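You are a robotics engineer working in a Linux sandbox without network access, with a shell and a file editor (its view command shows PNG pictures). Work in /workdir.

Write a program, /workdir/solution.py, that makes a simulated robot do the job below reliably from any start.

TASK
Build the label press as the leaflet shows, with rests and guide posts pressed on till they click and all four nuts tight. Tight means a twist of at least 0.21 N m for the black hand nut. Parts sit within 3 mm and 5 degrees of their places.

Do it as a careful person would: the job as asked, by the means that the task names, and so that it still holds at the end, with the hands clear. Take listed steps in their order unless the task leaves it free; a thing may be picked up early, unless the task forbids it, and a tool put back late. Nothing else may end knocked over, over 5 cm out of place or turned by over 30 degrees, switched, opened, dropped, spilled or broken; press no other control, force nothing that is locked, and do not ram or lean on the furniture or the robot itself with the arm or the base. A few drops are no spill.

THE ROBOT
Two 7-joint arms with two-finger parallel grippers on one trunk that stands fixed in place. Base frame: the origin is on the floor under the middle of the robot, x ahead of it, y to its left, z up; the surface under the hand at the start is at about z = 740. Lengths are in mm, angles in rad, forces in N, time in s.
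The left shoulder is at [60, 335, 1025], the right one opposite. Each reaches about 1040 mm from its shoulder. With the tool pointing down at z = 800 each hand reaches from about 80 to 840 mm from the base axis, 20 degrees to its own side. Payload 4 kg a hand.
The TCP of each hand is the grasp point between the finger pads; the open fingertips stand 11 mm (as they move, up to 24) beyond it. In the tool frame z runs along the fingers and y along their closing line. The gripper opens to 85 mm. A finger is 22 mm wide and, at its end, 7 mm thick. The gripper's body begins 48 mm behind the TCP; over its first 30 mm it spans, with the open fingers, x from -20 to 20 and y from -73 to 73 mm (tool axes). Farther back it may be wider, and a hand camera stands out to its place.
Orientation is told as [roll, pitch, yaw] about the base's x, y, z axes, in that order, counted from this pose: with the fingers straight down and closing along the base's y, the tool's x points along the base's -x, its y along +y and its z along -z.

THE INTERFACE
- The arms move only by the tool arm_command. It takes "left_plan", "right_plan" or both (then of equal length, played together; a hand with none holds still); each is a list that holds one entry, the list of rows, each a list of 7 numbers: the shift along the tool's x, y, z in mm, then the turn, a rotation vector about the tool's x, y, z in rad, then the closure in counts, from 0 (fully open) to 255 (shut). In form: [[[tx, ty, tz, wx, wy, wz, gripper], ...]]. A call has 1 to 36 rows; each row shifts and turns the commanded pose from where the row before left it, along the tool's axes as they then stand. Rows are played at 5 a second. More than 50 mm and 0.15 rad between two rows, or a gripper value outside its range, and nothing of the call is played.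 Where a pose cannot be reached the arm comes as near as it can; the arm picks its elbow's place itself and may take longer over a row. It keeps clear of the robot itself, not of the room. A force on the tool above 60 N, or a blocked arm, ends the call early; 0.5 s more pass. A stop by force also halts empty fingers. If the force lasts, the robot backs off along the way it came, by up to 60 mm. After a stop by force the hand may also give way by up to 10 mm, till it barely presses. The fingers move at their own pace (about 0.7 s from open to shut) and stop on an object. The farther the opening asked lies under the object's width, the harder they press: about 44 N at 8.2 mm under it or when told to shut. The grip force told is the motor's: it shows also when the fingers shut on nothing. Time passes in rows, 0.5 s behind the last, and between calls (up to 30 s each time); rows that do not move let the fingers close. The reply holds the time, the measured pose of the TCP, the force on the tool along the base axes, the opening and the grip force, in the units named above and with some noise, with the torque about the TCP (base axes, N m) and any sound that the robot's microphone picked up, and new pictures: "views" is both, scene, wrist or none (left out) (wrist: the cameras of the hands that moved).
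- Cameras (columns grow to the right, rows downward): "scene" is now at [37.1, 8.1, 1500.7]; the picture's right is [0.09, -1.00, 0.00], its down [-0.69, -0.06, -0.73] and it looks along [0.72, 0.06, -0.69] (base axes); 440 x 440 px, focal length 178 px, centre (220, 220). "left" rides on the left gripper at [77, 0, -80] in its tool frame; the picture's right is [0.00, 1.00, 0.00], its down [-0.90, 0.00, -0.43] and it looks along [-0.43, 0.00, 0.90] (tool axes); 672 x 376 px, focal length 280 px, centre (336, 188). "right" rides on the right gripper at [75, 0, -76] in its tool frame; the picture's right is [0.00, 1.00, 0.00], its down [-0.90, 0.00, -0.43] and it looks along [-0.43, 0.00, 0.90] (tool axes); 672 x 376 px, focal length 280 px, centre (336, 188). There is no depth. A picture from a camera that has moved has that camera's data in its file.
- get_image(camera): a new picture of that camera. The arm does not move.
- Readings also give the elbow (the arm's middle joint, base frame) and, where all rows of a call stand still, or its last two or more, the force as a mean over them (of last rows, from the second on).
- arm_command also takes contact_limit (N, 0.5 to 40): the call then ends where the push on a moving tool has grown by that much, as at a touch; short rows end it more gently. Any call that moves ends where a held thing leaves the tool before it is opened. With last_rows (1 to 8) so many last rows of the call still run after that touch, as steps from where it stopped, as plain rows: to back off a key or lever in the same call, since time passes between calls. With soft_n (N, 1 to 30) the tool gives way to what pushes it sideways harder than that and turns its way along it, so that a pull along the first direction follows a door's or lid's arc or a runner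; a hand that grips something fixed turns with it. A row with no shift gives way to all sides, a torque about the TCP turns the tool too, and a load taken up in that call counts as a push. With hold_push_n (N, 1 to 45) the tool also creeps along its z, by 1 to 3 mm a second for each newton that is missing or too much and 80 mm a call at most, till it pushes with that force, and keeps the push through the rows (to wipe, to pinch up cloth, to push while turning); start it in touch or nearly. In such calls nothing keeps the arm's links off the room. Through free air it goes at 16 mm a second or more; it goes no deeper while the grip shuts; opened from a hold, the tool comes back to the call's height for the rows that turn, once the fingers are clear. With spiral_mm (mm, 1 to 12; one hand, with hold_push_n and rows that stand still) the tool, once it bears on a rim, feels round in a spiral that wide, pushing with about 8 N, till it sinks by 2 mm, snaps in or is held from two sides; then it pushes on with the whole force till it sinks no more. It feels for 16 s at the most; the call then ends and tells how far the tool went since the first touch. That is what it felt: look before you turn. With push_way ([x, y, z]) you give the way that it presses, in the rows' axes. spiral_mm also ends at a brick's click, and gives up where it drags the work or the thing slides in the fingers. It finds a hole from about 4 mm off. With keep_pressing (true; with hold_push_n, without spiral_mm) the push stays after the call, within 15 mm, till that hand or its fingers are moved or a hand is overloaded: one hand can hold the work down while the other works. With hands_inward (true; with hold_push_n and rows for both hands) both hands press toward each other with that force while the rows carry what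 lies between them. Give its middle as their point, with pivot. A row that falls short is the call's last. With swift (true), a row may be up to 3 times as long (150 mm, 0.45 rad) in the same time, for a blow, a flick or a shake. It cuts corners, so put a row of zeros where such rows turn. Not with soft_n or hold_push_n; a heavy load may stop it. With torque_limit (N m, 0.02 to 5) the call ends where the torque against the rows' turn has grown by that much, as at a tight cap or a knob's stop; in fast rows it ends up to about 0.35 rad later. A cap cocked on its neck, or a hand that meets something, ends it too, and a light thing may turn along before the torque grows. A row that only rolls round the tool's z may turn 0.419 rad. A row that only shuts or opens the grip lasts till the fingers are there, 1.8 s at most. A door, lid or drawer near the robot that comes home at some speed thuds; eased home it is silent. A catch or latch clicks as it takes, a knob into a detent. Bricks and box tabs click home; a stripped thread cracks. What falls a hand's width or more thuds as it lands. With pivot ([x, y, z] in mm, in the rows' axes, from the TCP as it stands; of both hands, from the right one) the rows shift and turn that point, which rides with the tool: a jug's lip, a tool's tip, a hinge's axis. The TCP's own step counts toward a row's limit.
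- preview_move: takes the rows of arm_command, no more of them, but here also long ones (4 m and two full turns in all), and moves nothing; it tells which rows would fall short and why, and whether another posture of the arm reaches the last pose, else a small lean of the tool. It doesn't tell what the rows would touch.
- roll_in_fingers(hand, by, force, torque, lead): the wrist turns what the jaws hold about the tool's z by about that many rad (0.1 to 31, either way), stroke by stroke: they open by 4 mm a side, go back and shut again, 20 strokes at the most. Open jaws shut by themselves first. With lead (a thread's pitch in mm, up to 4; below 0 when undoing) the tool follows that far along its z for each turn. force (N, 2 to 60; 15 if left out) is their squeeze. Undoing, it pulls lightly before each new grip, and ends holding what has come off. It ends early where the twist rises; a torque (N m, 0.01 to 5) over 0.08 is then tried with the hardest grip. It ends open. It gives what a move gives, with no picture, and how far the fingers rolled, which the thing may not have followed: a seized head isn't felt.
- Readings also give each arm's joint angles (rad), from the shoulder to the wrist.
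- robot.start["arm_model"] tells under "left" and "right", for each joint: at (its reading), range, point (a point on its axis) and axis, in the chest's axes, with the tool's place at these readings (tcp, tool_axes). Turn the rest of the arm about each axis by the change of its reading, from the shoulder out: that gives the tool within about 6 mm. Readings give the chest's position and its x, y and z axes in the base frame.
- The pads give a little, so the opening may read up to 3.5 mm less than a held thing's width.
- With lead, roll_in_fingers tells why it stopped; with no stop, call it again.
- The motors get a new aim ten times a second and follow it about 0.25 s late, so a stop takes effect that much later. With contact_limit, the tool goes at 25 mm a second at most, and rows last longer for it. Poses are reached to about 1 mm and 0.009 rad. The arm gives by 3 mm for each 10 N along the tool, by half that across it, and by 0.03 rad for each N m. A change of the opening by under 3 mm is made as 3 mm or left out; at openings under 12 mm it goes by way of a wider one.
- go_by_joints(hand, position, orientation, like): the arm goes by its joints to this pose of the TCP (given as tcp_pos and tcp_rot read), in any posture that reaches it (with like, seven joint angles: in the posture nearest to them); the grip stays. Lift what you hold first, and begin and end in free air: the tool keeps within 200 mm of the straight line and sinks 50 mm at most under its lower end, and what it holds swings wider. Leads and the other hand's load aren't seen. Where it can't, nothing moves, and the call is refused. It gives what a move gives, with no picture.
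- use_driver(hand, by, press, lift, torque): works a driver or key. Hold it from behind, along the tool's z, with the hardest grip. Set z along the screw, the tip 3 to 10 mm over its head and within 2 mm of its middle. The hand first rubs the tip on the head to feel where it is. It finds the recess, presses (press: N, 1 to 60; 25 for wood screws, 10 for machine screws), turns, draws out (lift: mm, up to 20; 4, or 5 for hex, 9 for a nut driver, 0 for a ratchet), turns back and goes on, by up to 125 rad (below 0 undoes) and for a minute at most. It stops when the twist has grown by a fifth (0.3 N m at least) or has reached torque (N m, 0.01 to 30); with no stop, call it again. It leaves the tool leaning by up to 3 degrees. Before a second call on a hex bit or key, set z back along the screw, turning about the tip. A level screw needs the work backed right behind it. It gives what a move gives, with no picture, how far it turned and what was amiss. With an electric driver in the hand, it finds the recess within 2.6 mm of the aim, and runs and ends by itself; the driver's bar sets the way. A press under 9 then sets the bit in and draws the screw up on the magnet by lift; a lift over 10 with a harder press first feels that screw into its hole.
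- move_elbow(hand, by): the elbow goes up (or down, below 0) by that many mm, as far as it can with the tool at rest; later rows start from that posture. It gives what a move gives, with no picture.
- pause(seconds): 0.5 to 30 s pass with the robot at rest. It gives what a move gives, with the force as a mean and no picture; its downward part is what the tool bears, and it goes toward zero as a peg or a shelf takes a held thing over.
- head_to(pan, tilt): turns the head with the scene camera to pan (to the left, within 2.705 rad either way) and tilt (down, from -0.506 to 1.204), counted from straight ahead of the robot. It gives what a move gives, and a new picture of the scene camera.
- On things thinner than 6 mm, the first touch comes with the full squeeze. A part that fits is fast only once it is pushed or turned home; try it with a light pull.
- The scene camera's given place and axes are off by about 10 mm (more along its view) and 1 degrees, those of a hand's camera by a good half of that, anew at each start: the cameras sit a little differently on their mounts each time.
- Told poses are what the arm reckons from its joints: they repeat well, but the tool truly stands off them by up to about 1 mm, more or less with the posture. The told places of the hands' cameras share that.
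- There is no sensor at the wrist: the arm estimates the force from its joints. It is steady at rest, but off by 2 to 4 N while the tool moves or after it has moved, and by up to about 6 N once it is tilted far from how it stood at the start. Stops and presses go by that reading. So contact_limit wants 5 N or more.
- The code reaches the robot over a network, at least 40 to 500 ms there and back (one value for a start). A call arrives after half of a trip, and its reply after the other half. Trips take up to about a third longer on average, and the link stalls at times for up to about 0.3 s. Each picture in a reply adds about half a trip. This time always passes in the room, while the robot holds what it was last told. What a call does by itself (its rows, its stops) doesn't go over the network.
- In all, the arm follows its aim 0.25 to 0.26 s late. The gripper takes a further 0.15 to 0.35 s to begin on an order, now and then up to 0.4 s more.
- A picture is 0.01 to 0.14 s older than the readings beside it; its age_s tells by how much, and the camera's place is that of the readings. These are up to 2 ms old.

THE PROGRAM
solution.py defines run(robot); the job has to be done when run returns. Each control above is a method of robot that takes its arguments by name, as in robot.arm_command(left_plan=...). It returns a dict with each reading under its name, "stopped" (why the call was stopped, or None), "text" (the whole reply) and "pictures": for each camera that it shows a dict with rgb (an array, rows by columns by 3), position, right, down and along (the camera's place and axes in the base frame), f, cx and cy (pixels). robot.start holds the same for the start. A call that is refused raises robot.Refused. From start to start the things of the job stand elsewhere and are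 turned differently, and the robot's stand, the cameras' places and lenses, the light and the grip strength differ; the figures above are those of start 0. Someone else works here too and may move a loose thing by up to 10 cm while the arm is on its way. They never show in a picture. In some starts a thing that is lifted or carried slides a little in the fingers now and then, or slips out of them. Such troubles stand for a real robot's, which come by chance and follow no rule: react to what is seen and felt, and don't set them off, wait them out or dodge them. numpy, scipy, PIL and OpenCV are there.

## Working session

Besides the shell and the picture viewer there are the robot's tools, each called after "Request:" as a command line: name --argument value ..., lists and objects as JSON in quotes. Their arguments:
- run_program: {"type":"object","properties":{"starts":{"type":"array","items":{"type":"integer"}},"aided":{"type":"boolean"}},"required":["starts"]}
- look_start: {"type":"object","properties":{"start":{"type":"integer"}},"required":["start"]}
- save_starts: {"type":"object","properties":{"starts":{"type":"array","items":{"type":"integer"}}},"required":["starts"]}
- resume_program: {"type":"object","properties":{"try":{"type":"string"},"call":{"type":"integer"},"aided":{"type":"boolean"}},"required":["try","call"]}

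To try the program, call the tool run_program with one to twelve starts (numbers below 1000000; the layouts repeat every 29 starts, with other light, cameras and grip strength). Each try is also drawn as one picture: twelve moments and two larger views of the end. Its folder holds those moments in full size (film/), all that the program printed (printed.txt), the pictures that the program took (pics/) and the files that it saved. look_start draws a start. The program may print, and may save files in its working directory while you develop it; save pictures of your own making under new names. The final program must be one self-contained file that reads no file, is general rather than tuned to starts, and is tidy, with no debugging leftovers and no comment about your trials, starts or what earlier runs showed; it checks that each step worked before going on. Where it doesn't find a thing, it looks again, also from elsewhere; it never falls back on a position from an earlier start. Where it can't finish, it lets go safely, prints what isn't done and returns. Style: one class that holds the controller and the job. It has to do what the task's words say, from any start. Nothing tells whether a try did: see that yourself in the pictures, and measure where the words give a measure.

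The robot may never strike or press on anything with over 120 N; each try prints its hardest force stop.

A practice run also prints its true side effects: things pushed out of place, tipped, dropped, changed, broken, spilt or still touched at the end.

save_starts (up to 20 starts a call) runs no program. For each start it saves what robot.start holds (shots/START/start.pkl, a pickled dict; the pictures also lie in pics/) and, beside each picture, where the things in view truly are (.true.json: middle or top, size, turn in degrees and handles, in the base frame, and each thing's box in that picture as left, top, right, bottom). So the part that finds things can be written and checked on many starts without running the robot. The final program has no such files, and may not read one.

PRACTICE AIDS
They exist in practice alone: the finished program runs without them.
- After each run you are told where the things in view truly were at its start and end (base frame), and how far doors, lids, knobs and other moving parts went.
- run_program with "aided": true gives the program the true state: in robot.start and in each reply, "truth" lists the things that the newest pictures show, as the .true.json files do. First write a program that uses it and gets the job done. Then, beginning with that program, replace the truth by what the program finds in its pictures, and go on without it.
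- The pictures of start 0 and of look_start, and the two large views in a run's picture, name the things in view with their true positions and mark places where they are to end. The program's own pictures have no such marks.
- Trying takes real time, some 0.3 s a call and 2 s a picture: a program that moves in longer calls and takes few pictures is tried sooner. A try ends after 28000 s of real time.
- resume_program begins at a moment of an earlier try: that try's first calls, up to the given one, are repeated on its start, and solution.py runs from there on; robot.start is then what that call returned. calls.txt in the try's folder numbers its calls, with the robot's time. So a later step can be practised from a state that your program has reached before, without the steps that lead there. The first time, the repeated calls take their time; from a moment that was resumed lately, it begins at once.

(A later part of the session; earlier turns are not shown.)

```bash
cd /workdir && cat src/d_fit.py src/e_find.py
```

```text
# ---------------------------------------------------------------- fitting shapes to pictures
# A view has image, camera (pose: right, down, along), f, centre, tool and opening.

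def project(view, points, camera=None):
    local = carry(inverse(view.camera if camera is None else camera), points)
    return view.centre + view.f * local[..., :2] / np.maximum(local[..., 2:], 1.0)


def on_level(view, pixels, z):
    """Where the rays through the pixels meet the level z."""
    pixels = (np.asarray(pixels, float) - view.centre) / view.f
    rays = np.concatenate([pixels, np.ones_like(pixels[..., :1])], -1) @ view.camera[:3, :3].T
    eye = view.camera[:3, 3]
    return eye + rays * (z - eye[2]) / np.minimum(rays[..., 2:], -1e-3)


def pick_up(image, pixels):
    """The image at (rows, columns, 2) sub-pixel places."""
    pixels = pixels.astype(np.float32)
    return cv2.remap(image, pixels[..., 0], pixels[..., 1], cv2.INTER_LINEAR,
                     borderMode=cv2.BORDER_REPLICATE)


def in_sight(view, points, others=(), border=4):
    """Which points are in the picture and behind neither the hand nor the others."""
    pixels, eye = project(view, points), view.camera[:3, 3]
    seen = ((pixels > border) & (pixels < np.array(view.image.shape[1::-1]) - border - 1)).all(1)
    for form, frame in [(gripper_shape(view.opening), view.tool), *others]:
        back = inverse(frame)
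        seen[seen] = ~hidden(form, carry(back, points[seen]), carry(back, eye), slack=-1.2)
    return seen


def visible_edges(view, form, frame, others=()):
    """The samples that should show, their pixels, and the picture's normals there.
    Of twin edges that run together in the picture only the nearer one counts."""
    eye = carry(inverse(frame), view.camera[:3, 3])
    edges = edges_from(form, eye)
    edges = edges[~hidden(form, edges[:, :3], eye)]
    edges = edges[in_sight(view, carry(frame, edges[:, :3]), others)]
    pixels, along, twin = (project(view, carry(frame, edges[:, :3] + step))
                           for step in (0, 0.1 * edges[:, 3:6], edges[:, 8:] * (0, 0, 1)))
    normals = (along - pixels)[:, ::-1] * (1, -1) / np.maximum(norm(along - pixels), 1e-9)[:, None]
    apart = abs(((twin - pixels) * normals).sum(1))
    edges[(apart > 1) & (apart < 4), 7] *= 0.3
    clear = (edges[:, 8] * (eye[2] - edges[:, 2]) <= 0) | (apart > 4)
    return edges[clear], pixels[clear], normals[clear]


def edge_strength(view, edges, pixels, normals, reach):
    """How much the picture looks like each edge, at half-pixel offsets along its normal."""
    count = int(2 * reach)
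    offsets = np.arange(-count - 5, count + 6) / 2
    places = pixels[:, None] + offsets[:, None] * normals[:, None]
    beside = normals[:, None, ::-1] * (1, -1)
    profile = sum(pick_up(view.image, places + k * beside) for k in (-1, 0, 1)) / 3
    step = norm(profile[:, 6:-4] - profile[:, 4:-6] + profile[:, 7:-3] - profile[:, 3:-7]) / 2
    red = profile[..., 0]
    ridge = (red[:, 4:-6] + red[:, 5:-5] + red[:, 6:-4]) / 3 - (red[:, :-10] + red[:, 10:]) / 2
    return offsets[5:-5], np.where(edges[:, 6:7] > 0, np.maximum(ridge, 0), step)


def match_edges(view, form, frame, others, reach):
    """For each sample that should show, the nearby place in the picture where it does."""
    edges, pixels, normals = visible_edges(view, form, frame, others)
    match = SimpleNamespace(points=edges[:, :3], normals=normals, targets=pixels,
                            expected=edges[:, 7], weights=edges[:, 7], offsets=np.zeros(0))
    if len(edges):
        offsets, strength = edge_strength(view, edges, pixels, normals, reach + 0.5)
        before, here, after = strength[:, :-2], strength[:, 1:-1], strength[:, 2:]
        peaks = (here >= before) & (here > after) & (here > view.grain)
        worth = peaks * np.sqrt(here) * np.exp(-0.5 * (offsets[1:-1] / reach) ** 2)
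        best = np.arange(len(edges)), worth.argmax(1)
        bend = np.minimum(before[best] - 2 * here[best] + after[best], -1e-6)
        match.offsets = offsets[1:-1][best[1]] + np.clip(
            0.25 * (before[best] - after[best]) / bend, -0.25, 0.25)
        match.targets = pixels + match.offsets[:, None] * normals
        match.weights = edges[:, 7] * peaks[best] * np.minimum(here[best] / (4 * view.grain), 1)
    return match


def misfit(view, match, frame, camera=None):
    return ((project(view, carry(frame, match.points), camera) - match.targets)
            * match.normals).sum(1)


def solve(residuals, weights, start, spread, scale):
    """Robust least squares; each unknown is expected within its spread of zero."""
    x, prior = np.array(start, float), 1 / np.square(spread)
    now = residuals(x)
    nudge = np.minimum(spread, 1.0) * 1e-3
    slope = np.stack([(residuals(x + step) - now) / step.sum() for step in np.diag(nudge)], 1)
    change = np.zeros(len(x))
    for _ in range(5):
        trust = weights / (1 + ((now + slope @ change) / scale) ** 2) ** 2
        change = -np.linalg.solve(slope.T * trust @ slope + np.diag(prior),
                                  slope.T * trust @ now + prior * x)
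    return x + change


def fit(views, form, frame, spread, others=(), reaches=(4, 3, 2, 1.5), about=None):
    """Moves a shape onto its edges in the views. It shifts and turns in the frame `about`
    (else its own) by about `spread`: three lengths, three angles.
    Gives the pose, the share of its edges that were found, and how many should show."""
    about = frame if about is None else about
    back, x = inverse(about) @ frame, np.zeros(6)

    def moved(x):
        return about @ pose(x[:3], x[3:]) @ back

    def residuals(x):
        return np.concatenate([misfit(view, match, moved(x)) for view, match in zip(views, matches)])

    for reach in reaches:
        matches = [match_edges(view, form, moved(x), others, reach) for view in views]
        weights = np.concatenate([match.weights for match in matches])
        x = solve(residuals, weights, x, np.maximum(spread, 1e-4), max(0.8, reach / 2))
    expected = np.concatenate([match.expected for match in matches])
    found = expected @ ((weights > 0) & (np.abs(residuals(x)) < 1.0))
    return moved(x), found / max(expected.sum(), 1e-6), expected.sum()


def edge_match(view, points, tangents):
    """How well the picture's edges run along the tangents at the points, from -0.5 to 1."""
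    if view.tensor is None:
        dx, dy = (cv2.Sobel(view.image, cv2.CV_32F, *way) / 4 for way in ((1, 0), (0, 1)))
        tensor = np.dstack([(dx * dx).sum(2), (dx * dy).sum(2), (dy * dy).sum(2)])
        tensor /= (tensor[..., :1] + tensor[..., 2:]) + (4 * view.grain) ** 2
        view.tensor = cv2.GaussianBlur(tensor, (0, 0), 1.0)
    pixels = project(view, points)
    tx, ty = np.moveaxis(project(view, points + tangents) - pixels, 2, 0)
    xx, xy, yy = np.moveaxis(pick_up(view.tensor, pixels), 2, 0)
    across = (xx * ty * ty - 2 * xy * tx * ty + yy * tx * tx) / (tx * tx + ty * ty + 1e-9)
    return 1.5 * across - 0.5 * (xx + yy)


def search(view, form, frames, reach, others=()):
    """Coarse start for a fit: the best of the frames, each shifted level by up to reach mm."""
    best, best_score = frames[0], -np.inf
    for frame in frames:
        edges = visible_edges(view, form, frame, others)[0]
        if len(edges) < 6:
            continue
        edges = edges[::1 + len(edges) // 150]
        points, weights = carry(frame, edges[:, :3]), edges[:, 7]
        step = 1.6 * norm(points.mean(0) - view.camera[:3, 3]) / view.f
        ticks = np.arange(-int(reach / step), int(reach / step) + 1) * step
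        shifts = np.array([(x, y, 0) for x in ticks for y in ticks])
        match = edge_match(view, points + shifts[:, None], edges[:, 3:6] @ frame[:3, :3].T)
        scores = match @ weights / (weights.sum() + 10)
        if scores.max() > best_score:
            best, best_score = shifted(frame, shifts[scores.argmax()]), scores.max()
    return best


def solve_mount(views, matches, board):
    """The camera's offset from its told pose, and the board's pose, that suit all views."""
    def unpack(x):
        return pose(x[:3], x[3:6]), board @ flat(*x[6:])

    def residuals(x):
        offset, frame = unpack(x)
        return np.concatenate([misfit(view, match, frame, view.told @ offset)
                               for view, match in zip(views, matches)])

    x, weights = np.zeros(10), np.concatenate([match.weights for match in matches])
    spread = np.array([5, 5, 10, 0.01, 0.01, 0.01, 30, 30, 2, 0.1]) / 4
    for scale in (100, 20, 5, 1.5, 1.5):
        x = solve(residuals, weights, x, spread, scale)
    return unpack(x)


# ---------------------------------------------------------------- finding parts by colour

def colour_masks(view):
    """One mask for each colour of part, with the light's cast and level taken from the table."""
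    if view.masks is None:
        r, g, b = np.moveaxis(view.image + 1, 2, 0)
        table = (r < 0.92 * g) & (r > 0.62 * g) & (b < 0.95 * g) & (b > 0.62 * g) & (g > 60)
        level = np.median(view.image[table], 0) if table.mean() > 0.01 else (120, 152, 117)
        r, g, b = 0.79 * r / level[0], g / level[1], 0.77 * b / level[2]
        grey = (np.abs(r / g - 1.02) < 0.13) & (np.abs(b / g - 0.98) < 0.16)
        yellow = (r > 0.85 * g) & (r < 1.7 * g) & (b < 0.62 * g) & (b < 0.5 * r) & (g > 0.25)
        masks = {
            "table": table,
            "brown": (r > 1.12 * g) & (r < 1.7 * g) & (b > 0.7 * g) & (g < 0.9) & (g > 0.15),
            "wood": (r > 1.1 * g) & (r < 1.6 * g) & (b < 0.8 * g) & (b > 0.35 * g) & (g > 0.45),
            "steel": grey & (g > 0.45),
            "white": grey & (g > 0.8),
            "yellow": yellow,
            "brass": yellow | ((r > 0.9 * g) & (b < 1.1 * g) & (g > 0.9)),
            "blue": (b > 1.25 * g) & (b > 1.6 * r),
            "red": (r > 1.9 * g) & (r > 0.15),
            "black": ((grey & (g < 0.75)) | (np.maximum(r, g) < 0.3)) & (r < 1.22 * b),
        }
        view.masks = {name: mask.astype(np.float32) for name, mask in masks.items()}
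        enclosed = cv2.morphologyEx(view.masks["black"], cv2.MORPH_CLOSE, np.ones((23, 23)))
        view.masks["black"][yellow & (enclosed > 0)] = 1          # a nut's brass middle
    return view.masks


def colour_share(view, form, frame, others=(), colour=None):
    """How much of what should show of a shape has this colour, or else its own."""
    points = surface_of(body_of(form))
    points = points[~hidden(form, points, carry(inverse(frame), view.camera[:3, 3]))]
    points = carry(frame, points)
    points = points[in_sight(view, points, others)]
    if not len(points):
        return 0.0
    return pick_up(colour_masks(view)[colour or form.colour], project(view, points)[None]).mean()


def lookalikes(view, form, things):
    """The pieces of the things that show in a shape's colour."""
    return [(piece, frame) for other, frame in things for piece in pieces_of(other)
            if other.colour == form.colour
            or colour_share(view, piece, frame, colour=form.colour) > 0.6]


def colour_peaks(view, form, level, others, count):
    """Poses on a level at which a shape's footprint covers its colour, best first."""
    size = radius_of(form)
    cell = max(1.5, size / 30)
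    x0, x1, y0, y1 = TABLE_AREA
    grid = np.stack(np.meshgrid(np.arange(x0 - 50, x1, cell), np.arange(y0, y1, cell), [level],
                                indexing="ij"), -1)[:, :, 0]
    pixels = project(view, grid)
    inside = ((pixels > 0) & (pixels < view.image.shape[1::-1])).all(2)
    if not inside.any():
        return []
    window = np.ix_(inside.any(1), inside.any(0))
    grid, pixels, inside = grid[window], pixels[window], inside[window]
    colour = pick_up(colour_masks(view)[form.colour], pixels) * (inside & (grid[..., 0] > x0))
    coloured = colour > 0
    colour[coloured] *= in_sight(view, grid[coloured], others)
    ticks = np.arange(-int(size / cell) - 3, int(size / cell) + 4) * cell
    below = np.stack(np.meshgrid(ticks, ticks, [-100], indexing="ij"), -1).reshape(-1, 3)
    yaws = np.arange(0, min(form.period, np.pi) - 0.01, ROUND if size < 40 else rad(6))
    scores = []
    for yaw in yaws:
        core = hidden(body_of(form), carry(flat(0, 0, 0, -yaw), below),
                      np.array([0, 0, 1e6]), slack=0).astype(np.float32).reshape(len(ticks), -1)
        rim = cv2.dilate(core, np.ones((7, 7))) - core
        scores.append(cv2.filter2D(colour, -1, core / core.sum() - 0.6 * rim / rim.sum(),
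                                   borderType=cv2.BORDER_CONSTANT))
    score, best = np.max(scores, 0), np.argmax(scores, 0)
    peaks = []
    while len(peaks) < count and score.max() > 0.25:
        at = np.unravel_index(score.argmax(), score.shape)
        peaks.append(flat(*grid[at], yaws[best[at]]))
        score[norm(grid - grid[at]) < max(12, 0.3 * size)] = 0
    return peaks


def refit(view, form, frame, reach, others=()):
    """A part at rest, looked for within reach mm of the frame; gives what fit gives."""
    about = pose(frame[:3, 3])
    step = 0 if form.period == ROUND and abs(frame[2, 2]) > 0.99 else 1.5 / radius_of(form)
    turns = np.arange(-3, 4) * step if step else [0]
    frames = [about @ flat(0, 0, 0, turn) @ inverse(about) @ frame for turn in turns]
    frame = search(view, form, frames, reach, others)
    return fit([view], form, frame, (3, 3, 0.2, 0, 0, step), others, about=pose(frame[:3, 3]))


def shows_whole(view, form, frame, others=()):
    """Whether a part would lie within the picture, near enough and mostly uncovered."""
    pixels, eye = project(view, carry(frame, form.edges[:, :3])), view.camera[:3, 3]
    points = carry(frame, inside_of(form))
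    points = points[points[:, 2] >= np.median(points[:, 2])][::5]
    return (((pixels > 2) & (pixels < np.array(view.image.shape[1::-1]) - 3)).all()
            and norm(frame[:2, 3] - eye[:2]) < eye[2] - frame[2, 3]
            and in_sight(view, points, others).mean() > 0.7)


def confirm(view, form, frame, reach, others=(), least=0.75):
    """The share of a part's edges that show near the frame (0 if it isn't there), and its pose."""
    frame, share, _ = refit(view, form, frame, reach, others)
    there = (share > least and shows_whole(view, form, frame, others)
             and (share > 0.9 or colour_share(view, form, frame, others) > 0.2))
    return share * there, frame


def detect(view, form, others=()):
    """The poses of the parts of a kind that the view shows upright on the table, best first."""
    found = [confirm(view, form, peak @ flat(0, 0, -form.face, turn), 6 + 0.15 * radius_of(form),
                     others)
             for peak in colour_peaks(view, form, TABLE + form.face, others, form.count + 3)
             for turn in ((0, np.pi) if form.period > np.pi else (0,))]
    return [frame for share, frame in sorted(found, key=lambda item: -item[0]) if share]


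def stray_colour(view, form, things):
    """The mask of a shape's colour without the hand and the known parts of its kind.
    It counts half where some other known thing has that colour."""
    mask = colour_masks(view)[form.colour].copy()
    points = on_level(view, np.c_[columns, rows], TABLE)
    new = in_sight(view, points, [thing for thing in things if thing[0] is form])
    mask[rows, columns] = (new * (points[:, 0] > TABLE_AREA[0])
                           * (0.5 + 0.5 * in_sight(view, points, lookalikes(view, form, things))))
    return cv2.GaussianBlur(cv2.morphologyEx(mask, cv2.MORPH_CLOSE, np.ones((5, 5))), (0, 0), 1.5)


def places_to_try(view, form, spot, things):
    """Points around a spot at which a part that has fallen may lie, the nearest first."""
    peaks = colour_peaks(view, form, TABLE + 10, lookalikes(view, form, things), 40)
    points = [peak[:3, 3] for peak in peaks if norm(peak[:2, 3] - spot[:2]) < 150
              and peak[0, 3] < 900 + radius_of(form)]
    return sorted(points[:3], key=lambda point: norm(point - spot))


def likely_poses(views, form, near, things):
    """Poses of any tilt near a place that suit a shape's colour and edges, best first.
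    A swarm of random poses is shaken less and less, while the worse ones are dropped."""
    masks = [stray_colour(view, form, things) for view in views]
    chance, count, middle = np.random.default_rng(0), 20000, middle_of(form)
    body = chance.choice(inside_of(form), 60) - middle
    ground = cv2.erode(height_map(things), np.ones((5, 5)))
    edges = chance.choice(form.edges, 80, False, form.edges[:, 7] / form.edges[:, 7].sum())

    def worth(places, turns, with_edges):
        axes, places = turns.transpose(0, 2, 1), places[:, None]
        points, total = body @ axes + places, 0
        for view, mask in zip(views, masks):
            total += pick_up(mask, project(view, points)).mean(1)
            if with_edges:
                eyes = ((view.camera[:3, 3] - places) @ turns + middle).repeat(len(edges), 1)
                behind = hidden(form, np.tile(edges[:, :3], (len(turns), 1)), np.vstack(eyes))
                match = edge_match(view, (edges[:, :3] - middle) @ axes + places,
                                   edges[:, 3:6] @ axes)
                total += 1.5 * (~behind.reshape(match.shape) * (match - 0.1)).mean(1)
        return total / len(views) - 0.5 * np.maximum(depths_in(ground, points), 0).mean(1)

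    def shaken(turns, by):
        return Rotation.from_rotvec(chance.normal(0, by, (len(turns), 3))).as_matrix() @ turns

    places = chance.uniform((-50, -50, 0), (50, 50, 90), (count, 3)) + (*near[:2], TABLE)
    tilts = chance.choice((0.1, 3 if form.tumbles else 0.4), (count, 1))
    turns = shaken(shaken(np.tile(np.eye(3), (count, 1, 1)), tilts), (0, 0, 10))
    for with_edges, steps, keeps in ((False, (10, 2), (3000, 500)), (True, (3, 0.4), (500, 40))):
        scores = worth(places, turns, with_edges)
        for step, keep in zip(np.geomspace(*steps, 40), np.geomspace(*keeps, 40)):
            best = np.argsort(-scores)[:int(keep)]
            places, turns, scores = places[best], turns[best], scores[best]
            new_places = places + chance.normal(0, step / 2, places.shape)
            new_turns = shaken(turns, step / radius_of(form))
            new_scores = worth(new_places, new_turns, with_edges)
            gain = new_scores > scores
            places[gain], turns[gain] = new_places[gain], new_turns[gain]
            scores[gain] = new_scores[gain]
    return [pose(places[i], turns[i]) @ pose(-middle)
            for i in np.argsort(-scores) if scores[i] > 0.3]


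def levelled(form, frame):
    """The nearest pose in which a part lies flat on one of its faces."""
    up = frame[2, :3]
    on_its_side = form.period == ROUND and abs(up[2]) < 0.7
    face = up * ((1, 1, 0) if on_its_side else np.abs(up) == np.abs(up).max())
    axis = np.cross(face / norm(face), up)
    return about_point(frame, middle_of(form), axis / np.sinc(np.arcsin(norm(axis)) / np.pi))


def detect_fallen(views, form, near, things):
    """The pose of a part that lies in any way near a place, or None."""
    middle, size, starts, found = middle_of(form), radius_of(form), [], []
    turns = [(0, 0, 0), (0, 0, 2)]
    if form.tumbles:
        turns = [(0, 0, 0), (2, 0, 0), (1, 0, 0), (-1, 0, 0), (0, 1, 0), (0, -1, 0)]
    for rough in likely_poses(views, form, near, things):
        if len(starts) < 48 and not any(alike(rough, start, 2, 2 / size) for start in starts):
            starts += [about_point(start, middle, QUARTER * np.array(turn))
                       for start in (rough, levelled(form, rough)) for turn in turns]
    for start in starts:
        frame, share, count = fit(views, form, start, (5, 5, 5, *[4 / size] * 3), things,
                                  about=pose(carry(start, middle)))
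        if (share > 0.7 and lowest(form, frame) > TABLE - 5
                and not any(overlap((form, frame), thing) for thing in things)):
            found.append(((share - 0.6) * count * (1 + 0.02 * frame[2, 2]), frame))
    if not found:
        return None
    frame = max(found, key=lambda item: item[0])[1]
    if alike(frame, levelled(form, frame), 1e3, 1.5 / size):
        frame = levelled(form, frame)
    gap = min((lowest(form, frame) - level for level in (TABLE, BOARD_TOP)), key=abs)
    return raised(frame, -gap) if -5 < gap < 3 else frame


def table_edge(view):
    """The x at which the table begins."""
    x, y = view.camera[0, 3] + np.arange(-150, 0), view.camera[1, 3] + np.arange(-250, 251, 5)
    grid = np.stack(np.meshgrid(x, y, [TABLE], indexing="ij"), -1)[:, :, 0]
    share = pick_up(colour_masks(view)["table"], project(view, grid)).mean(1)
    return x[np.nonzero(share < 0.15 * share.max())[0].max(initial=0)]


def on_table(board):
    return flat(*board[:2, 3], BOARD_TOP, yaw_of(board))


def sight_board(view, guess, turns):
    """The board near the guess, as a camera shows it whose pose is only roughly known."""
    frames = [shifted(guess, (0, 0, z)) @ flat(0, 0, 0, turn)
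              for z in range(-20, 21, 5) for turn in turns]
    frame = search(view, BOARD, frames, 20)
    return fit([view], BOARD, frame, (5, 5, 5, 0.02, 0.02, 0.02), (), (5, 4, 3, 2, 1.5))


def detect_board(view):
    """The board's pose, or None."""
    for peak in colour_peaks(view, BOARD, BOARD_TOP, (), 2):
        for quarters in (0, 2, 1, 3):
            frame, share, count = sight_board(view, peak @ flat(0, 0, 0, quarters * QUARTER),
                                              np.arange(-4, 5) * 0.02)
            if share > 0.8 and count > 150:
                return on_table(frame)
    return None
```

```bash
cd /workdir && cat src/f_arm.py src/g_ctl.py
```

```text
# ---------------------------------------------------------------- reach and ways

SIDE = {"left": 1, "right": -1}
WRIST = 309.5                        # from the TCP back to the wrist's centre
REACH = 718.0                        # from the shoulder to the wrist's centre
LEAN = rad(25)                       # at this lean the hand's camera looks straight down
LEANS = (LEAN, rad(35), rad(12))
HOVER = 75.0
CLEARANCE = 14.0


def heading_of(tool):
    return np.arctan2(tool[0, 1], -tool[1, 1])


def from_shoulder(hand, point):
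    return point - np.array([60, 335 * SIDE[hand], 1025])


def bearing(hand, point):
    x, y, _ = from_shoulder(hand, point)
    return np.arctan2(y, x)


def stretch(hand, tool):
    """How far the wrist stands from the shoulder; infinite beyond the last joint's range."""
    wrist = carry(tool, (0, 0, -WRIST))
    twisted = abs(heading_of(tool) - bearing(hand, wrist)) > rad(150)
    return np.inf if twisted else norm(from_shoulder(hand, wrist))


def within_reach(hand, tool, reach=REACH):
    """The tool pose, drawn level toward the shoulder as far as is needed."""
    arm = from_shoulder(hand, carry(tool, (0, 0, -WRIST)))
    share = np.sqrt(reach ** 2 - arm[2] ** 2) / norm(arm[:2])
    return shifted(tool, arm * (1, 1, 0) * min(0, share - 1))


def between(start, goal, share):
    """A tool pose on the way from start to goal; the heading never passes the back."""
    a, b = heading_of(start), heading_of(goal)
    first, last = flat(0, 0, 0, -a) @ start, flat(0, 0, 0, -b) @ goal
    turned = first @ pose(turn=share * turn_of(inverse(first) @ last))
    turned = flat(0, 0, 0, a + share * (b - a)) @ turned
    return pose((start + share * (goal - start))[:3, 3], turned[:3, :3])


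def way(start, goal, step):
    """Tool poses, one for each row, at most step mm apart; quick ways begin and end slowly."""
    turn = sum(norm(turn_of(inverse(between(start, goal, s)) @ between(start, goal, s + 0.25)))
               for s in (0, 0.25, 0.5, 0.75))
    count = int(np.ceil(max(norm((goal - start)[:3, 3]) / step, turn / 0.13) - 1e-3))
    sizes = np.ones(count) if step < 10 or count == 0 else np.array([0.4, *np.ones(count), 0.3])
    return [between(start, goal, share) for share in np.cumsum(sizes) / max(sizes.sum(), 1)]


def skimming(tools, load, things):
    """The tool poses, each at the height where the load's points pass clear over the things."""
    ground = cv2.dilate(height_map(things), np.ones((9, 9)))
    heights = np.array([tool[2, 3] + CLEARANCE + depths_in(ground, carry(tool, load)).max()
                        for tool in tools])
    rows_apart = np.abs(np.subtract.outer(*[np.arange(len(tools))] * 2))
    heights = (heights - 24 * np.maximum(rows_apart - 1, 0)).max(1)
    return [raised(tool, height - tool[2, 3]) for tool, height in zip(tools, heights)]


# ---------------------------------------------------------------- grips

def closure_for(opening):
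    return float(np.interp(opening, (0, 18.4, 35.2, 52.4, 68.3, 85), (255, 200, 150, 100, 50, 0)))


def grip_pose(grip, lean):
    """The tool's pose in a part's frame."""
    x, y, z, heading, width = grip
    tool = tool_pose((0, 0, 0), heading, lean)
    behind = np.interp(lean, (0, rad(20)), (11, 4))
    corner = carry(flat(x, y, z, heading), (-behind, 0, 0))
    return shifted(tool, corner - carry(tool, (-11, 0, fingertip(width))))


def level_grips(form, frame, lean, new_lean):
    """Grips with a level closing line across a part that lies in any way: the tool's pose, the
    width, and how far off the middle it is. The fingers stay over the part's underside, also
    when they have swung to the new lean."""
    points, middle = carry(frame, surface_of(body_of(form))), carry(frame, middle_of(form))
    axes = frame[:3, :3].T
    if form.period == ROUND and abs(axes[2, 2]) > 0.99:
        headings = np.arange(-4, 5) * rad(30)
    else:
        axes = [axes[2], np.cross(axes[2], (0, 0, 1))] if form.period == ROUND else axes
        headings = [np.arctan2(sign * x, -sign * y) for x, y, z in axes for sign in (-1, 1)
                    if abs(z) < np.hypot(x, y)]
    for heading, aside in product(headings, (0, -0.15, 0.15, -0.3, 0.3)):
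        level = flat(*middle, heading)
        along, across, heights = carry(inverse(level), points).T
        width, off = np.ptp(across), aside * np.ptp(along)
        if width < 70:
            heights = heights[np.abs(along - off) < 11]
            tool = tool_pose(carry(level, (off, 0, (heights.min() + heights.max()) / 2)), heading, lean)
            tool = tool @ pose((0, 0, 5 - fingertip(width)))
            for each in (new_lean, lean):
                up = tool[:3, :3] @ tool_pose(middle, heading, each)[2, :3]
                corners = carry(tool, [(x, 0, fingertip(width)) for x in (-11, 11)])
                tool = shifted(tool, up * max(0, (points @ up).min() + 2 - (corners @ up).min()))
            yield tool, width, abs(aside)


def awkwardness(hand, tool, opening, obstacles):
    """The cost of a tool pose: infinite out of reach or too close to the obstacle points."""
    far = max(stretch(hand, tool), stretch(hand, raised(tool, 40)))
    if far > REACH or lowest(hand_shape(round(opening)), tool) < TABLE + 0.5:
        return np.inf
    camera_high = tilt_of(tool) > rad(139) and tool[2, 0] > -0.1
    within = 55 + opening / 2 if camera_high else 320
    near = obstacles[np.square(obstacles - tool[:3, 3]).sum(1) < within ** 2]
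    room = distance_to(hand_shape(round(opening)), tool, near)
    return (np.inf if room < 1 else 3 * max(0, 8 - room) + 0.2 * max(0, far - 690)
            + 4 * abs(heading_of(tool) - bearing(hand, tool[:3, 3])))


def best_turn(hand, form, frame, tool_in_part, opening, obstacles):
    """Of the turns that leave a part the same, the best for this hand: (cost, turn)."""
    turns = [flat(0, 0, 0, turn) for turn in np.arange(0, 2 * np.pi - 0.01, form.period)]
    costs = [awkwardness(hand, frame @ turn @ tool_in_part, opening, obstacles) for turn in turns]
    return min(costs), turns[np.argmin(costs)]


def cheapest(plans):
    return min((plan for plan in plans if plan and plan.cost < np.inf),
               key=lambda plan: plan.cost, default=None)


def camera_pose(picture):
    axes = np.array([picture["right"], picture["down"], picture["along"]]).T
    return pose(picture["position"], Rotation.from_matrix(axes).as_matrix())


# ---------------------------------------------------------------- the controller and the job

FINGERS_DOWN = np.diag([-1.0, 1.0, -1.0])
SHORT = "fell short"


class PressBuilder:
    """Drives the two arms and builds the press. A loose part has a frame, a fitted one a place
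    on the board, a missing one neither. What does not work out raises RuntimeError."""

    def __init__(self, robot):
        self.robot = robot
        self.reading = robot.start
        self.aim = {hand: self.tool(hand) for hand in SIDE}
        self.closure = {hand: 0.0 for hand in SIDE}
        self.mount = {hand: inverse(self.tool(hand)) @ camera_pose(robot.start["pictures"][hand])
                      for hand in SIDE}
        self.offset = {hand: np.eye(4) for hand in SIDE}
        self.board = self.board_home = None
        self.edge = np.inf
        self.parts = [SimpleNamespace(form=form, frame=None, place=None, last=None, fallen=False)
                      for form in PARTS for _ in range(form.count)]
        self.held = None
        self.clicked = False

    # ------------------------------------------------------------ moving

    def tool(self, hand):
        turn = Rotation.from_euler("xyz", self.reading[hand + "_tcp_rot"]).as_matrix()
        return pose(self.reading[hand + "_tcp_pos"], turn @ FINGERS_DOWN)

    def opening(self, hand):
        return self.reading[hand + "_opening"]

    def call(self, control, **arguments):
        """Works a control; gives why it stopped early, or an empty text."""
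        self.reading = getattr(self.robot, control)(**arguments)
        self.clicked |= bool(re.search(r"heard:.*(snap|click)", self.reading["text"]))
        return self.reading["stopped"] or ""

    def play(self, ways, **options):
        """Takes each hand through its tool poses, one a row; gives why it stopped early."""
        stopped = ""
        for first in range(0, max(len(poses) for poses in ways.values()), 36):
            plans = {}
            for hand, poses in ways.items():
                poses = [self.aim[hand], *poses[first:first + 36]]
                steps = [inverse(a) @ b for a, b in zip(poses, poses[1:])]
                plans[hand + "_plan"] = [[[*step[:3, 3].tolist(), *turn_of(step).tolist(),
                                           self.closure[hand]] for step in steps]]
            stopped = self.call("arm_command", **plans, **options)
            for hand, poses in ways.items():
                self.aim[hand] = poses[first:first + 36][-1]
                if not alike(self.tool(hand), self.aim[hand], 15, 0.1):
                    stopped = stopped or SHORT
            if stopped:
                self.aim.update({hand: self.tool(hand) for hand in ways})
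            if self.held and ("left the tool" in stopped or not self.grips(self.held)):
                plan, self.held = self.held, None
                self.lose(plan.part, self.tool(plan.hand) @ plan.held)
                raise RuntimeError(f"the {plan.part.form.name} slipped out of the fingers")
            if stopped:
                break
        return stopped

    def move(self, hand, *goals, step=42.0, **options):
        poses = [self.aim[hand]]
        for goal in goals:
            poses += way(poses[-1], goal, step)
        poses = [within_reach(hand, tool) for tool in poses[1:] + poses[-1:]]
        return self.play({hand: poses}, **options)

    def touch(self, hand, goal, limit, step=1.5):
        """Goes toward the goal till it meets that force; gives the height that is left."""
        self.aim[hand] = self.tool(hand)
        self.move(hand, goal, step=step, contact_limit=limit)
        return self.tool(hand)[2, 3] - goal[2, 3]

    def travel(self, hand, goal):
        """Goes up clear of everything, across, and down to the goal. If the arm falls short,
        it tries once more from its usual posture."""
        for again in (False, True):
            if again:
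                self.settle(hand)
            stopped = self.move(hand, at_least(self.aim[hand], 870), at_least(goal, 870), goal)
            if not stopped:
                return
            if stopped != SHORT:
                raise RuntimeError(f"the {hand} arm met something on its way")

    def set_jaws(self, hand, opening):
        self.closure[hand] = closure_for(opening)
        self.play({hand: [self.aim[hand]]})

    def home(self, hand):
        return tool_pose((490, 530 * SIDE[hand], 980), 0, LEAN)

    def park(self, *hands):
        for hand in hands:
            if not alike(self.aim[hand], self.home(hand), 30, 0.2):
                self.travel(hand, self.home(hand))

    def go_over(self, hand, goal):
        """Brings an empty hand to the goal, open, with the other one out of the way."""
        self.park(*(other for other in SIDE if other != hand))
        self.closure[hand] = 0.0
        self.travel(hand, goal)

    def settle(self, hand):
        """Takes the arm home in its usual posture, with the camera riding on top of the hand."""
        goal = self.home(hand)
        if self.aim[hand][2, 3] < 950:
            self.move(hand, at_least(self.aim[hand], 900), goal)
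        angles = Rotation.from_matrix(goal[:3, :3] @ FINGERS_DOWN).as_euler("xyz")
        self.call("go_by_joints", hand=hand, position=goal[:3, 3].tolist(),
                  orientation=angles.tolist(), like=[0, 0.4, 0, 1.8, 0, 0.5, 0])
        self.aim[hand] = self.tool(hand)
```

```bash
cd /workdir && cat src/h_1_look.py src/h_2_hands.py
```

```text
    # ------------------------------------------------------------ looking

    def look(self, hand):
        picture = self.robot.get_image(camera=hand)["pictures"][hand]
        told = camera_pose(picture)
        return SimpleNamespace(
            image=cv2.GaussianBlur(picture["rgb"].astype(np.float32), (0, 0), 0.6),
            f=picture["f"], centre=np.array([picture["cx"], picture["cy"]]) - 0.5, grain=4.0,
            told=told, camera=told @ self.offset[hand], tool=self.tool(hand),
            opening=self.opening(hand), tensor=None, masks=None)

    def look_at(self, hand, target, distance, heading=0.0, lean=LEAN):
        """Looks at the target with the hand's camera, or from as near to there as it can."""
        tool = tool_pose((0, 0, 0), heading, lean)
        tool = shifted(tool, target - carry(tool @ self.mount[hand], (0, 0, distance)))
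        self.go_over(hand, within_reach(hand, at_least(tool, 848), REACH - 10))
        return self.look(hand)

    def look_round(self, point):
        """Close views of a point from above and from three sides."""
        hand = "left" if point[1] > 0 else "right"
        views = [self.look_at(hand, point, 220, bearing(hand, point) + rad(heading), rad(lean))
                 for heading, lean in ((0, 25), (-65, 55), (0, 0), (65, 55))]
        self.settle(hand)
        return views

    def loose(self, form=None):
        return [part for part in self.parts
                if part.frame is not None and (form is None or part.form is form)]

    def fitted(self):
        return [part for part in self.parts if part.place is not None]

    def filled(self, place):
        return any(alike(part.place, place, 1, 1) for part in self.fitted())

    def missing(self):
        return [part for part in self.parts if part.frame is None and part.place is None
                and not (self.held and self.held.part is part)]

    def things(self, but=None):
        """The board and all the known parts, each as (shape, pose)."""
        poses = [(part, self.board @ part.place) for part in self.fitted()]
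        poses += [(part, part.frame) for part in self.loose()]
        if self.held:
            poses.append((self.held.part, self.tool(self.held.hand) @ self.held.held))
        return [(BOARD, self.board)] + [(part.form, frame) for part, frame in poses
                                        if part is not but]

    def lose(self, part, frame, fallen=True):
        """Notes that a part is somewhere near the frame; a fallen one may lie in any way."""
        part.frame, part.last, part.fallen = None, frame[:3, 3], fallen

    def take_in(self, view, wanted=None):
        """Brings the poses of the loose parts up to date; the wanted one has to show."""
        for part in self.loose():
            others = self.things(but=part)
            if part is wanted or shows_whole(view, part.form, part.frame, others):
                share, frame = confirm(view, part.form, part.frame, 7, others, 0.62)
                if share:
                    part.frame = frame
                elif part is wanted or colour_share(view, part.form, part.frame, others) < 0.15:
                    self.lose(part, part.frame, fallen=False)
        for form in PARTS:
            parts = [part for part in self.missing() if part.form is form and not part.fallen]
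            for frame in detect(view, form, self.things()) if parts else ():
                if parts and not any(overlap((form, frame), thing) for thing in self.things()):
                    parts.pop(0).frame = frame

    def look_closely(self, part, point):
        """Makes out from several sides whether, and how, a missing part lies near a point."""
        frame = detect_fallen(self.look_round(point), part.form, point, self.things())
        if frame is not None:
            part.frame, part.fallen = frame, False

    def find(self, part):
        """Looks for a missing part, first where it last was, then all over the table."""
        spots = np.array([(x, y, TABLE) for x in (620, 820) for y in range(-500, 501, 200)])
        if part.last is not None:
            spots = [part.last, *sorted(spots, key=lambda spot: norm(spot - part.last))]
        tried = []
        for closely, spot in product((True,) if part.fallen else (False, True), spots):
            hand = "left" if spot[1] > 0 else "right"
            view = self.look_at(hand, spot, 290, -0.4 * SIDE[hand] * closely)
            self.take_in(view)
            points = places_to_try(view, part.form, spot, self.things()) if closely else []
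            for point in points + [spot] * (closely and spot is part.last):
                if part.frame is None and all(norm(point - other) > 25 for other in tried):
                    tried.append(point)
                    self.look_closely(part, point)
            if part.frame is not None:
                return
        raise RuntimeError(f"a {part.form.name} cannot be found")

    def calibrate(self, hand):
        """Finds the board, and from several views of it how the camera truly sits on the hand."""
        side = SIDE[hand]
        for x, y in ((770, 0), (680, 0), (770, 150), (770, -150)):
            view = self.look_at(hand, (x, y, BOARD_TOP), 290, rad(-15) * side)
            board = detect_board(view)
            if board is not None:
                break
        else:
            raise RuntimeError("the board cannot be found")
        views, matches = [], []
        for ahead, distance, heading, lean in ((0, 0, 0, 0), (-30, 200, -70, 25), (0, 220, 20, 45),
                                               (-40, 190, -30, 8), (0, 190, -20, 30)):
            if distance:
                view = self.look_at(hand, board[:3, 3] + (ahead, 0, 0), distance,
                                    rad(heading) * side, rad(lean))
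            frame, share, _ = sight_board(view, board, (-0.02, 0, 0.02))
            if share > 0.8:
                views.append(view)
                matches.append(match_edges(view, BOARD, frame, (), 1.5))
                self.offset[hand], board = solve_mount(views, matches, on_table(board))
        if len(views) < 3:
            raise RuntimeError(f"the {hand} camera could not be calibrated")
        self.board = self.board_home = on_table(board)

    def survey(self):
        """Finds the board, the table's edge and the parts."""
        for hand in SIDE:
            self.settle(hand)
        for hand, side in SIDE.items():
            self.calibrate(hand)
            for x, y, heading in ((600, 60, -20), (620, 360, 0), (810, 330, 0)):
                view = self.look_at(hand, (x, y * side, TABLE), 290, rad(heading) * side)
                self.take_in(view)
                if x < 700:
                    self.edge = min(self.edge, table_edge(view))

    def see_board(self, view, others=(), reach=12):
        """The board's pose as this view shows it, with all that is fitted to it."""
        press = merged([(BOARD, np.zeros(3))]
                       + [(part.form, part.place[:3, 3]) for part in self.fitted()])
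        spread = (3, 3, 1, 0.004, 0.004, 0.02)
        frame, share, count = fit([view], press, self.board, spread, others, (6, 4, 3, 2, 1.5))
        if share < 0.6:
            turned = [self.board @ flat(0, 0, 0, turn)
                      for turn in np.arange(-reach // 4, reach // 4 + 1) * 0.015]
            frame = search(view, press, turned, reach, others)
            frame, share, count = fit([view], press, frame, spread, others)
        if share < 0.5 or count < 40:
            raise RuntimeError("the board is not where it was")
        self.board = on_table(frame)
        return frame

    # ------------------------------------------------------------ picking up and setting down
    # A plan has the part, the hand, the width gripped, the opening to come with, and the tool's
    # pose in the part's frame; once the part is taken, held is the part's pose in the tool's.

    def obstacles(self, form, frame, but=None):
        """The points around a part's pose that the hand might meet."""
        points = points_of(self.things(but))
        points = points[points[:, 2] > lowest(form, frame) + 2]
        return points[norm(points - frame[:3, 3]) < 320]

    def plan(self, part, goal, leans=LEANS):
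        """The best plan to bring an upright part to the goal, or None."""
        form, plans = part.form, []
        here, there = (self.obstacles(form, frame, part) for frame in (part.frame, goal))
        for hand, grip, lean in product(SIDE, form.grips, leans):
            tool, width = grip_pose(grip, lean), grip[4]
            drop, goal_turn = best_turn(hand, form, goal, tool, width + 8, there)
            for gap in (16, 9) if drop < np.inf else ():
                pick, turn = best_turn(hand, form, part.frame, tool, width + gap, here)
                plans.append(SimpleNamespace(
                    cost=pick + drop + 16 - gap + 8 * abs(lean - leans[0]) + 0.03 * width,
                    part=part, hand=hand, width=width, opening=width + gap, tool=turn @ tool,
                    goal_turn=goal_turn @ inverse(turn)))
        return cheapest(plans)

    def pick(self, plan):
        """Looks at the part from above and takes it; tells whether the hand now holds it."""
        hand, part, before = plan.hand, plan.part, plan.part.frame
        for height in np.arange(HOVER, 200, 25):
            lookout = raised(before @ plan.tool, height)
            edges = carry(inverse(lookout @ self.mount[hand]) @ before, part.form.edges[:, :3])
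            if (np.abs(edges[:, :2]) < edges[:, 2:] * (1.05, 0.55)).all():
                break
        self.go_over(hand, lookout)
        self.take_in(self.look(hand), part)
        return (not self.missing() and alike(before, part.frame, 12, 0.3)
                and awkwardness(hand, part.frame @ plan.tool, plan.opening,
                                self.obstacles(part.form, part.frame, part)) < np.inf
                and self.grasp(plan))

    def come_down(self, hand, tool, opening):
        """Brings the open fingers down round something; tells whether they got there."""
        self.aim[hand], self.closure[hand] = self.tool(hand), closure_for(opening)
        return not self.move(hand, raised(tool, 40)) and self.touch(hand, tool, 10, 4) < 3

    def grasp(self, plan):
        hand, part = plan.hand, plan.part
        if self.come_down(hand, part.frame @ plan.tool, plan.opening):
            self.set_jaws(hand, 0)
            if self.grips(plan):
                plan.held = inverse(self.tool(hand)) @ part.frame
                self.held, part.frame = plan, None
                return True
        self.let_go(hand, plan.opening)
        self.lose(part, part.frame)
        return False

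    def grips(self, plan):
        return 0.7 * plan.width < self.opening(plan.hand) < plan.width + 4

    def let_go(self, hand, opening, height=HOVER):
        self.held = None
        self.set_jaws(hand, opening)
        self.move(hand, raised(self.aim[hand], height))

    def bring(self, plan, frame):
        """Carries the held part to a pose, just high enough to pass over everything."""
        hand = plan.hand
        start, goal = self.aim[hand], frame @ inverse(plan.held)
        load = points_of([(plan.part.form, plan.held), (hand_shape(round(plan.width)), np.eye(4))])
        across = skimming([within_reach(hand, tool) for tool in (start, *way(start, goal, 24))],
                          load, self.things(but=plan.part))
        tools = way(start, across[0], 20) + across[1:] + way(across[-1], goal, 20) + [goal]
        stopped = self.play({hand: [within_reach(hand, tool) for tool in tools]})
        if stopped == SHORT:
            self.settle(hand)
        if stopped:
            raise RuntimeError(f"the {plan.part.form.name} could not be carried to its place")

    def put_down(self, plan, spot):
        """Sets the held part down on the table."""
        self.bring(plan, raised(spot, CLEARANCE))
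        self.take_in(self.look(plan.hand))
        left = self.touch(plan.hand, raised(spot, -4) @ inverse(plan.held), 8, 2) - 4
        self.let_go(plan.hand, plan.opening)
        plan.part.frame = spot
        if abs(left) > 3 or tilt_of(spot) > 0.1:
            self.lose(plan.part, spot)

    def free_spots(self, part, near, stances, keep_clear=(), room=35):
        """Poses on the table with room around them for a part, the nearest first."""
        things = self.things(but=part) + list(keep_clear)
        places = [(x, y) for x in range(560, 860, 25) for y in range(-500, 501, 25)]
        for place, stance in product(sorted(places, key=lambda at: norm(at - near[:2])), stances):
            spot = pose((*place, 0), stance[:3, :3])
            spot = raised(spot, TABLE - lowest(part.form, spot))
            points = carry(spot, surface_of(part.form)[::5])
            if points[:, 0].min() > self.edge + 35 and all(
                    distance_to(*thing, points) > room for thing in things):
                yield spot

    def set_aside(self, part, near, keep_clear=(), suits=None):
        """Moves a loose part to the nearest spot that suits; tells whether there is one."""
        stances = [flat(0, 0, 0, yaw) for yaw in np.arange(0, part.form.period - 0.01, QUARTER)]
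        for spot in islice(self.free_spots(part, near, stances, keep_clear), 300):
            plan = (suits is None or suits(spot)) and self.plan(part, spot)
            if plan:
                if self.pick(plan):
                    self.put_down(plan, spot @ plan.goal_turn)
                return True
        return False

    def take(self, form, goal, leans):
        """Picks up a part of this kind that can be brought to the goal; gives the plan.
        One that no hand can bring there directly is first set down within reach."""
        def suits(spot):
            return self.plan(SimpleNamespace(form=form, frame=spot), goal, leans)

        for _ in range(8):
            self.account_for_parts()
            parts = sorted(self.loose(form), key=lambda part: norm((part.frame - goal)[:2, 3]))
            parts = [part for part in parts if lowest(form, part.frame) > TABLE + 5] or parts
            plan = cheapest(self.plan(part, goal, leans) for part in parts)
            if plan and self.pick(plan):
                return plan
            if not plan and not any(self.set_aside(part, goal[:3, 3], (), suits) for part in parts):
                self.stand_up(parts[0])
        raise RuntimeError(f"a {form.name} could not be picked up")

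    # ------------------------------------------------------------ parts that have fallen

    def plan_turn(self, part, lean, new_lean):
        """The best plan to take a part at one lean and set it down at another, or None."""
        form, plans = part.form, []
        here = self.obstacles(form, part.frame, part)
        for hand, gap, (tool, width, aside) in product(
                SIDE, (14, 8), level_grips(form, part.frame, lean, new_lean)):
            held = inverse(tool) @ part.frame
            stance = tool_pose((0, 0, 0), 0, new_lean) @ held
            if lean == new_lean or stance[2, 2] > part.frame[2, 2] + 0.5:
                height = carry(stance, middle_of(form))[2] - lowest(form, stance)
                plans.append(SimpleNamespace(
                    cost=awkwardness(hand, tool, width + gap, here) - gap + 30 * aside + height,
                    part=part, hand=hand, width=width, opening=width + gap, tool=inverse(held),
                    stances=[flat(0, 0, 0, rad(turn)) @ stance for turn in (0, -80, 80)]))
        for plan in sorted((plan for plan in plans if plan.cost < np.inf), key=lambda p: p.cost):
            near = np.array([610, 335 * SIDE[plan.hand]])
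            for plan.spot in islice(self.free_spots(part, near, plan.stances, room=50), 30):
                if awkwardness(plan.hand, plan.spot @ plan.tool, plan.opening,
                               self.obstacles(form, plan.spot, part)) < np.inf:
                    return plan
        return None

    def stand_up(self, part):
        """Gives a part a quarter turn toward upright. If it leans or lies too awkwardly for
        that, just lays it down in the open, or else takes a neighbour out of the way."""
        plan = None
        if alike(part.frame, levelled(part.form, part.frame), 1, 0.01):
            plan = cheapest(self.plan_turn(part, *rad(leans)) for leans in ((-25, 65), (65, -25)))
        plan = plan or cheapest(self.plan_turn(part, lean, lean) for lean in (*LEANS, rad(50), 0))
        if not plan:
            return self.make_room(part)
        self.go_over(plan.hand, raised(part.frame @ plan.tool, HOVER))
        if self.grasp(plan):
            self.put_down(plan, plan.spot)
            self.lose(part, plan.spot)
        self.settle(plan.hand)

    def make_room(self, part):
        """Sets aside the nearest of the loose parts that stand close to this one."""
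        def gap(other):
            return distance_to(part.form, part.frame, points_of([(other.form, other.frame)]))

        for other in sorted(self.loose(), key=gap):
            if (other is not part and gap(other) < 30 and tilt_of(other.frame) < 0.05
                    and self.set_aside(other, other.frame[:3, 3])):
                return
        self.lose(part, part.frame)
        raise RuntimeError(f"a {part.form.name} lies where it cannot be gripped")

    def account_for_parts(self):
        """Finds the parts that are missing and stands up those that have fallen over."""
        for _ in range(len(self.parts) + 8):
            toppled = [part for part in self.loose()
                       if tilt_of(part.frame) > (0.05 if part.form.tumbles else 0.6)]
            if self.missing():
                self.find(self.missing()[0])
            elif toppled:
                self.stand_up(toppled[0])
            else:
                return
        raise RuntimeError("a part keeps falling over")
```

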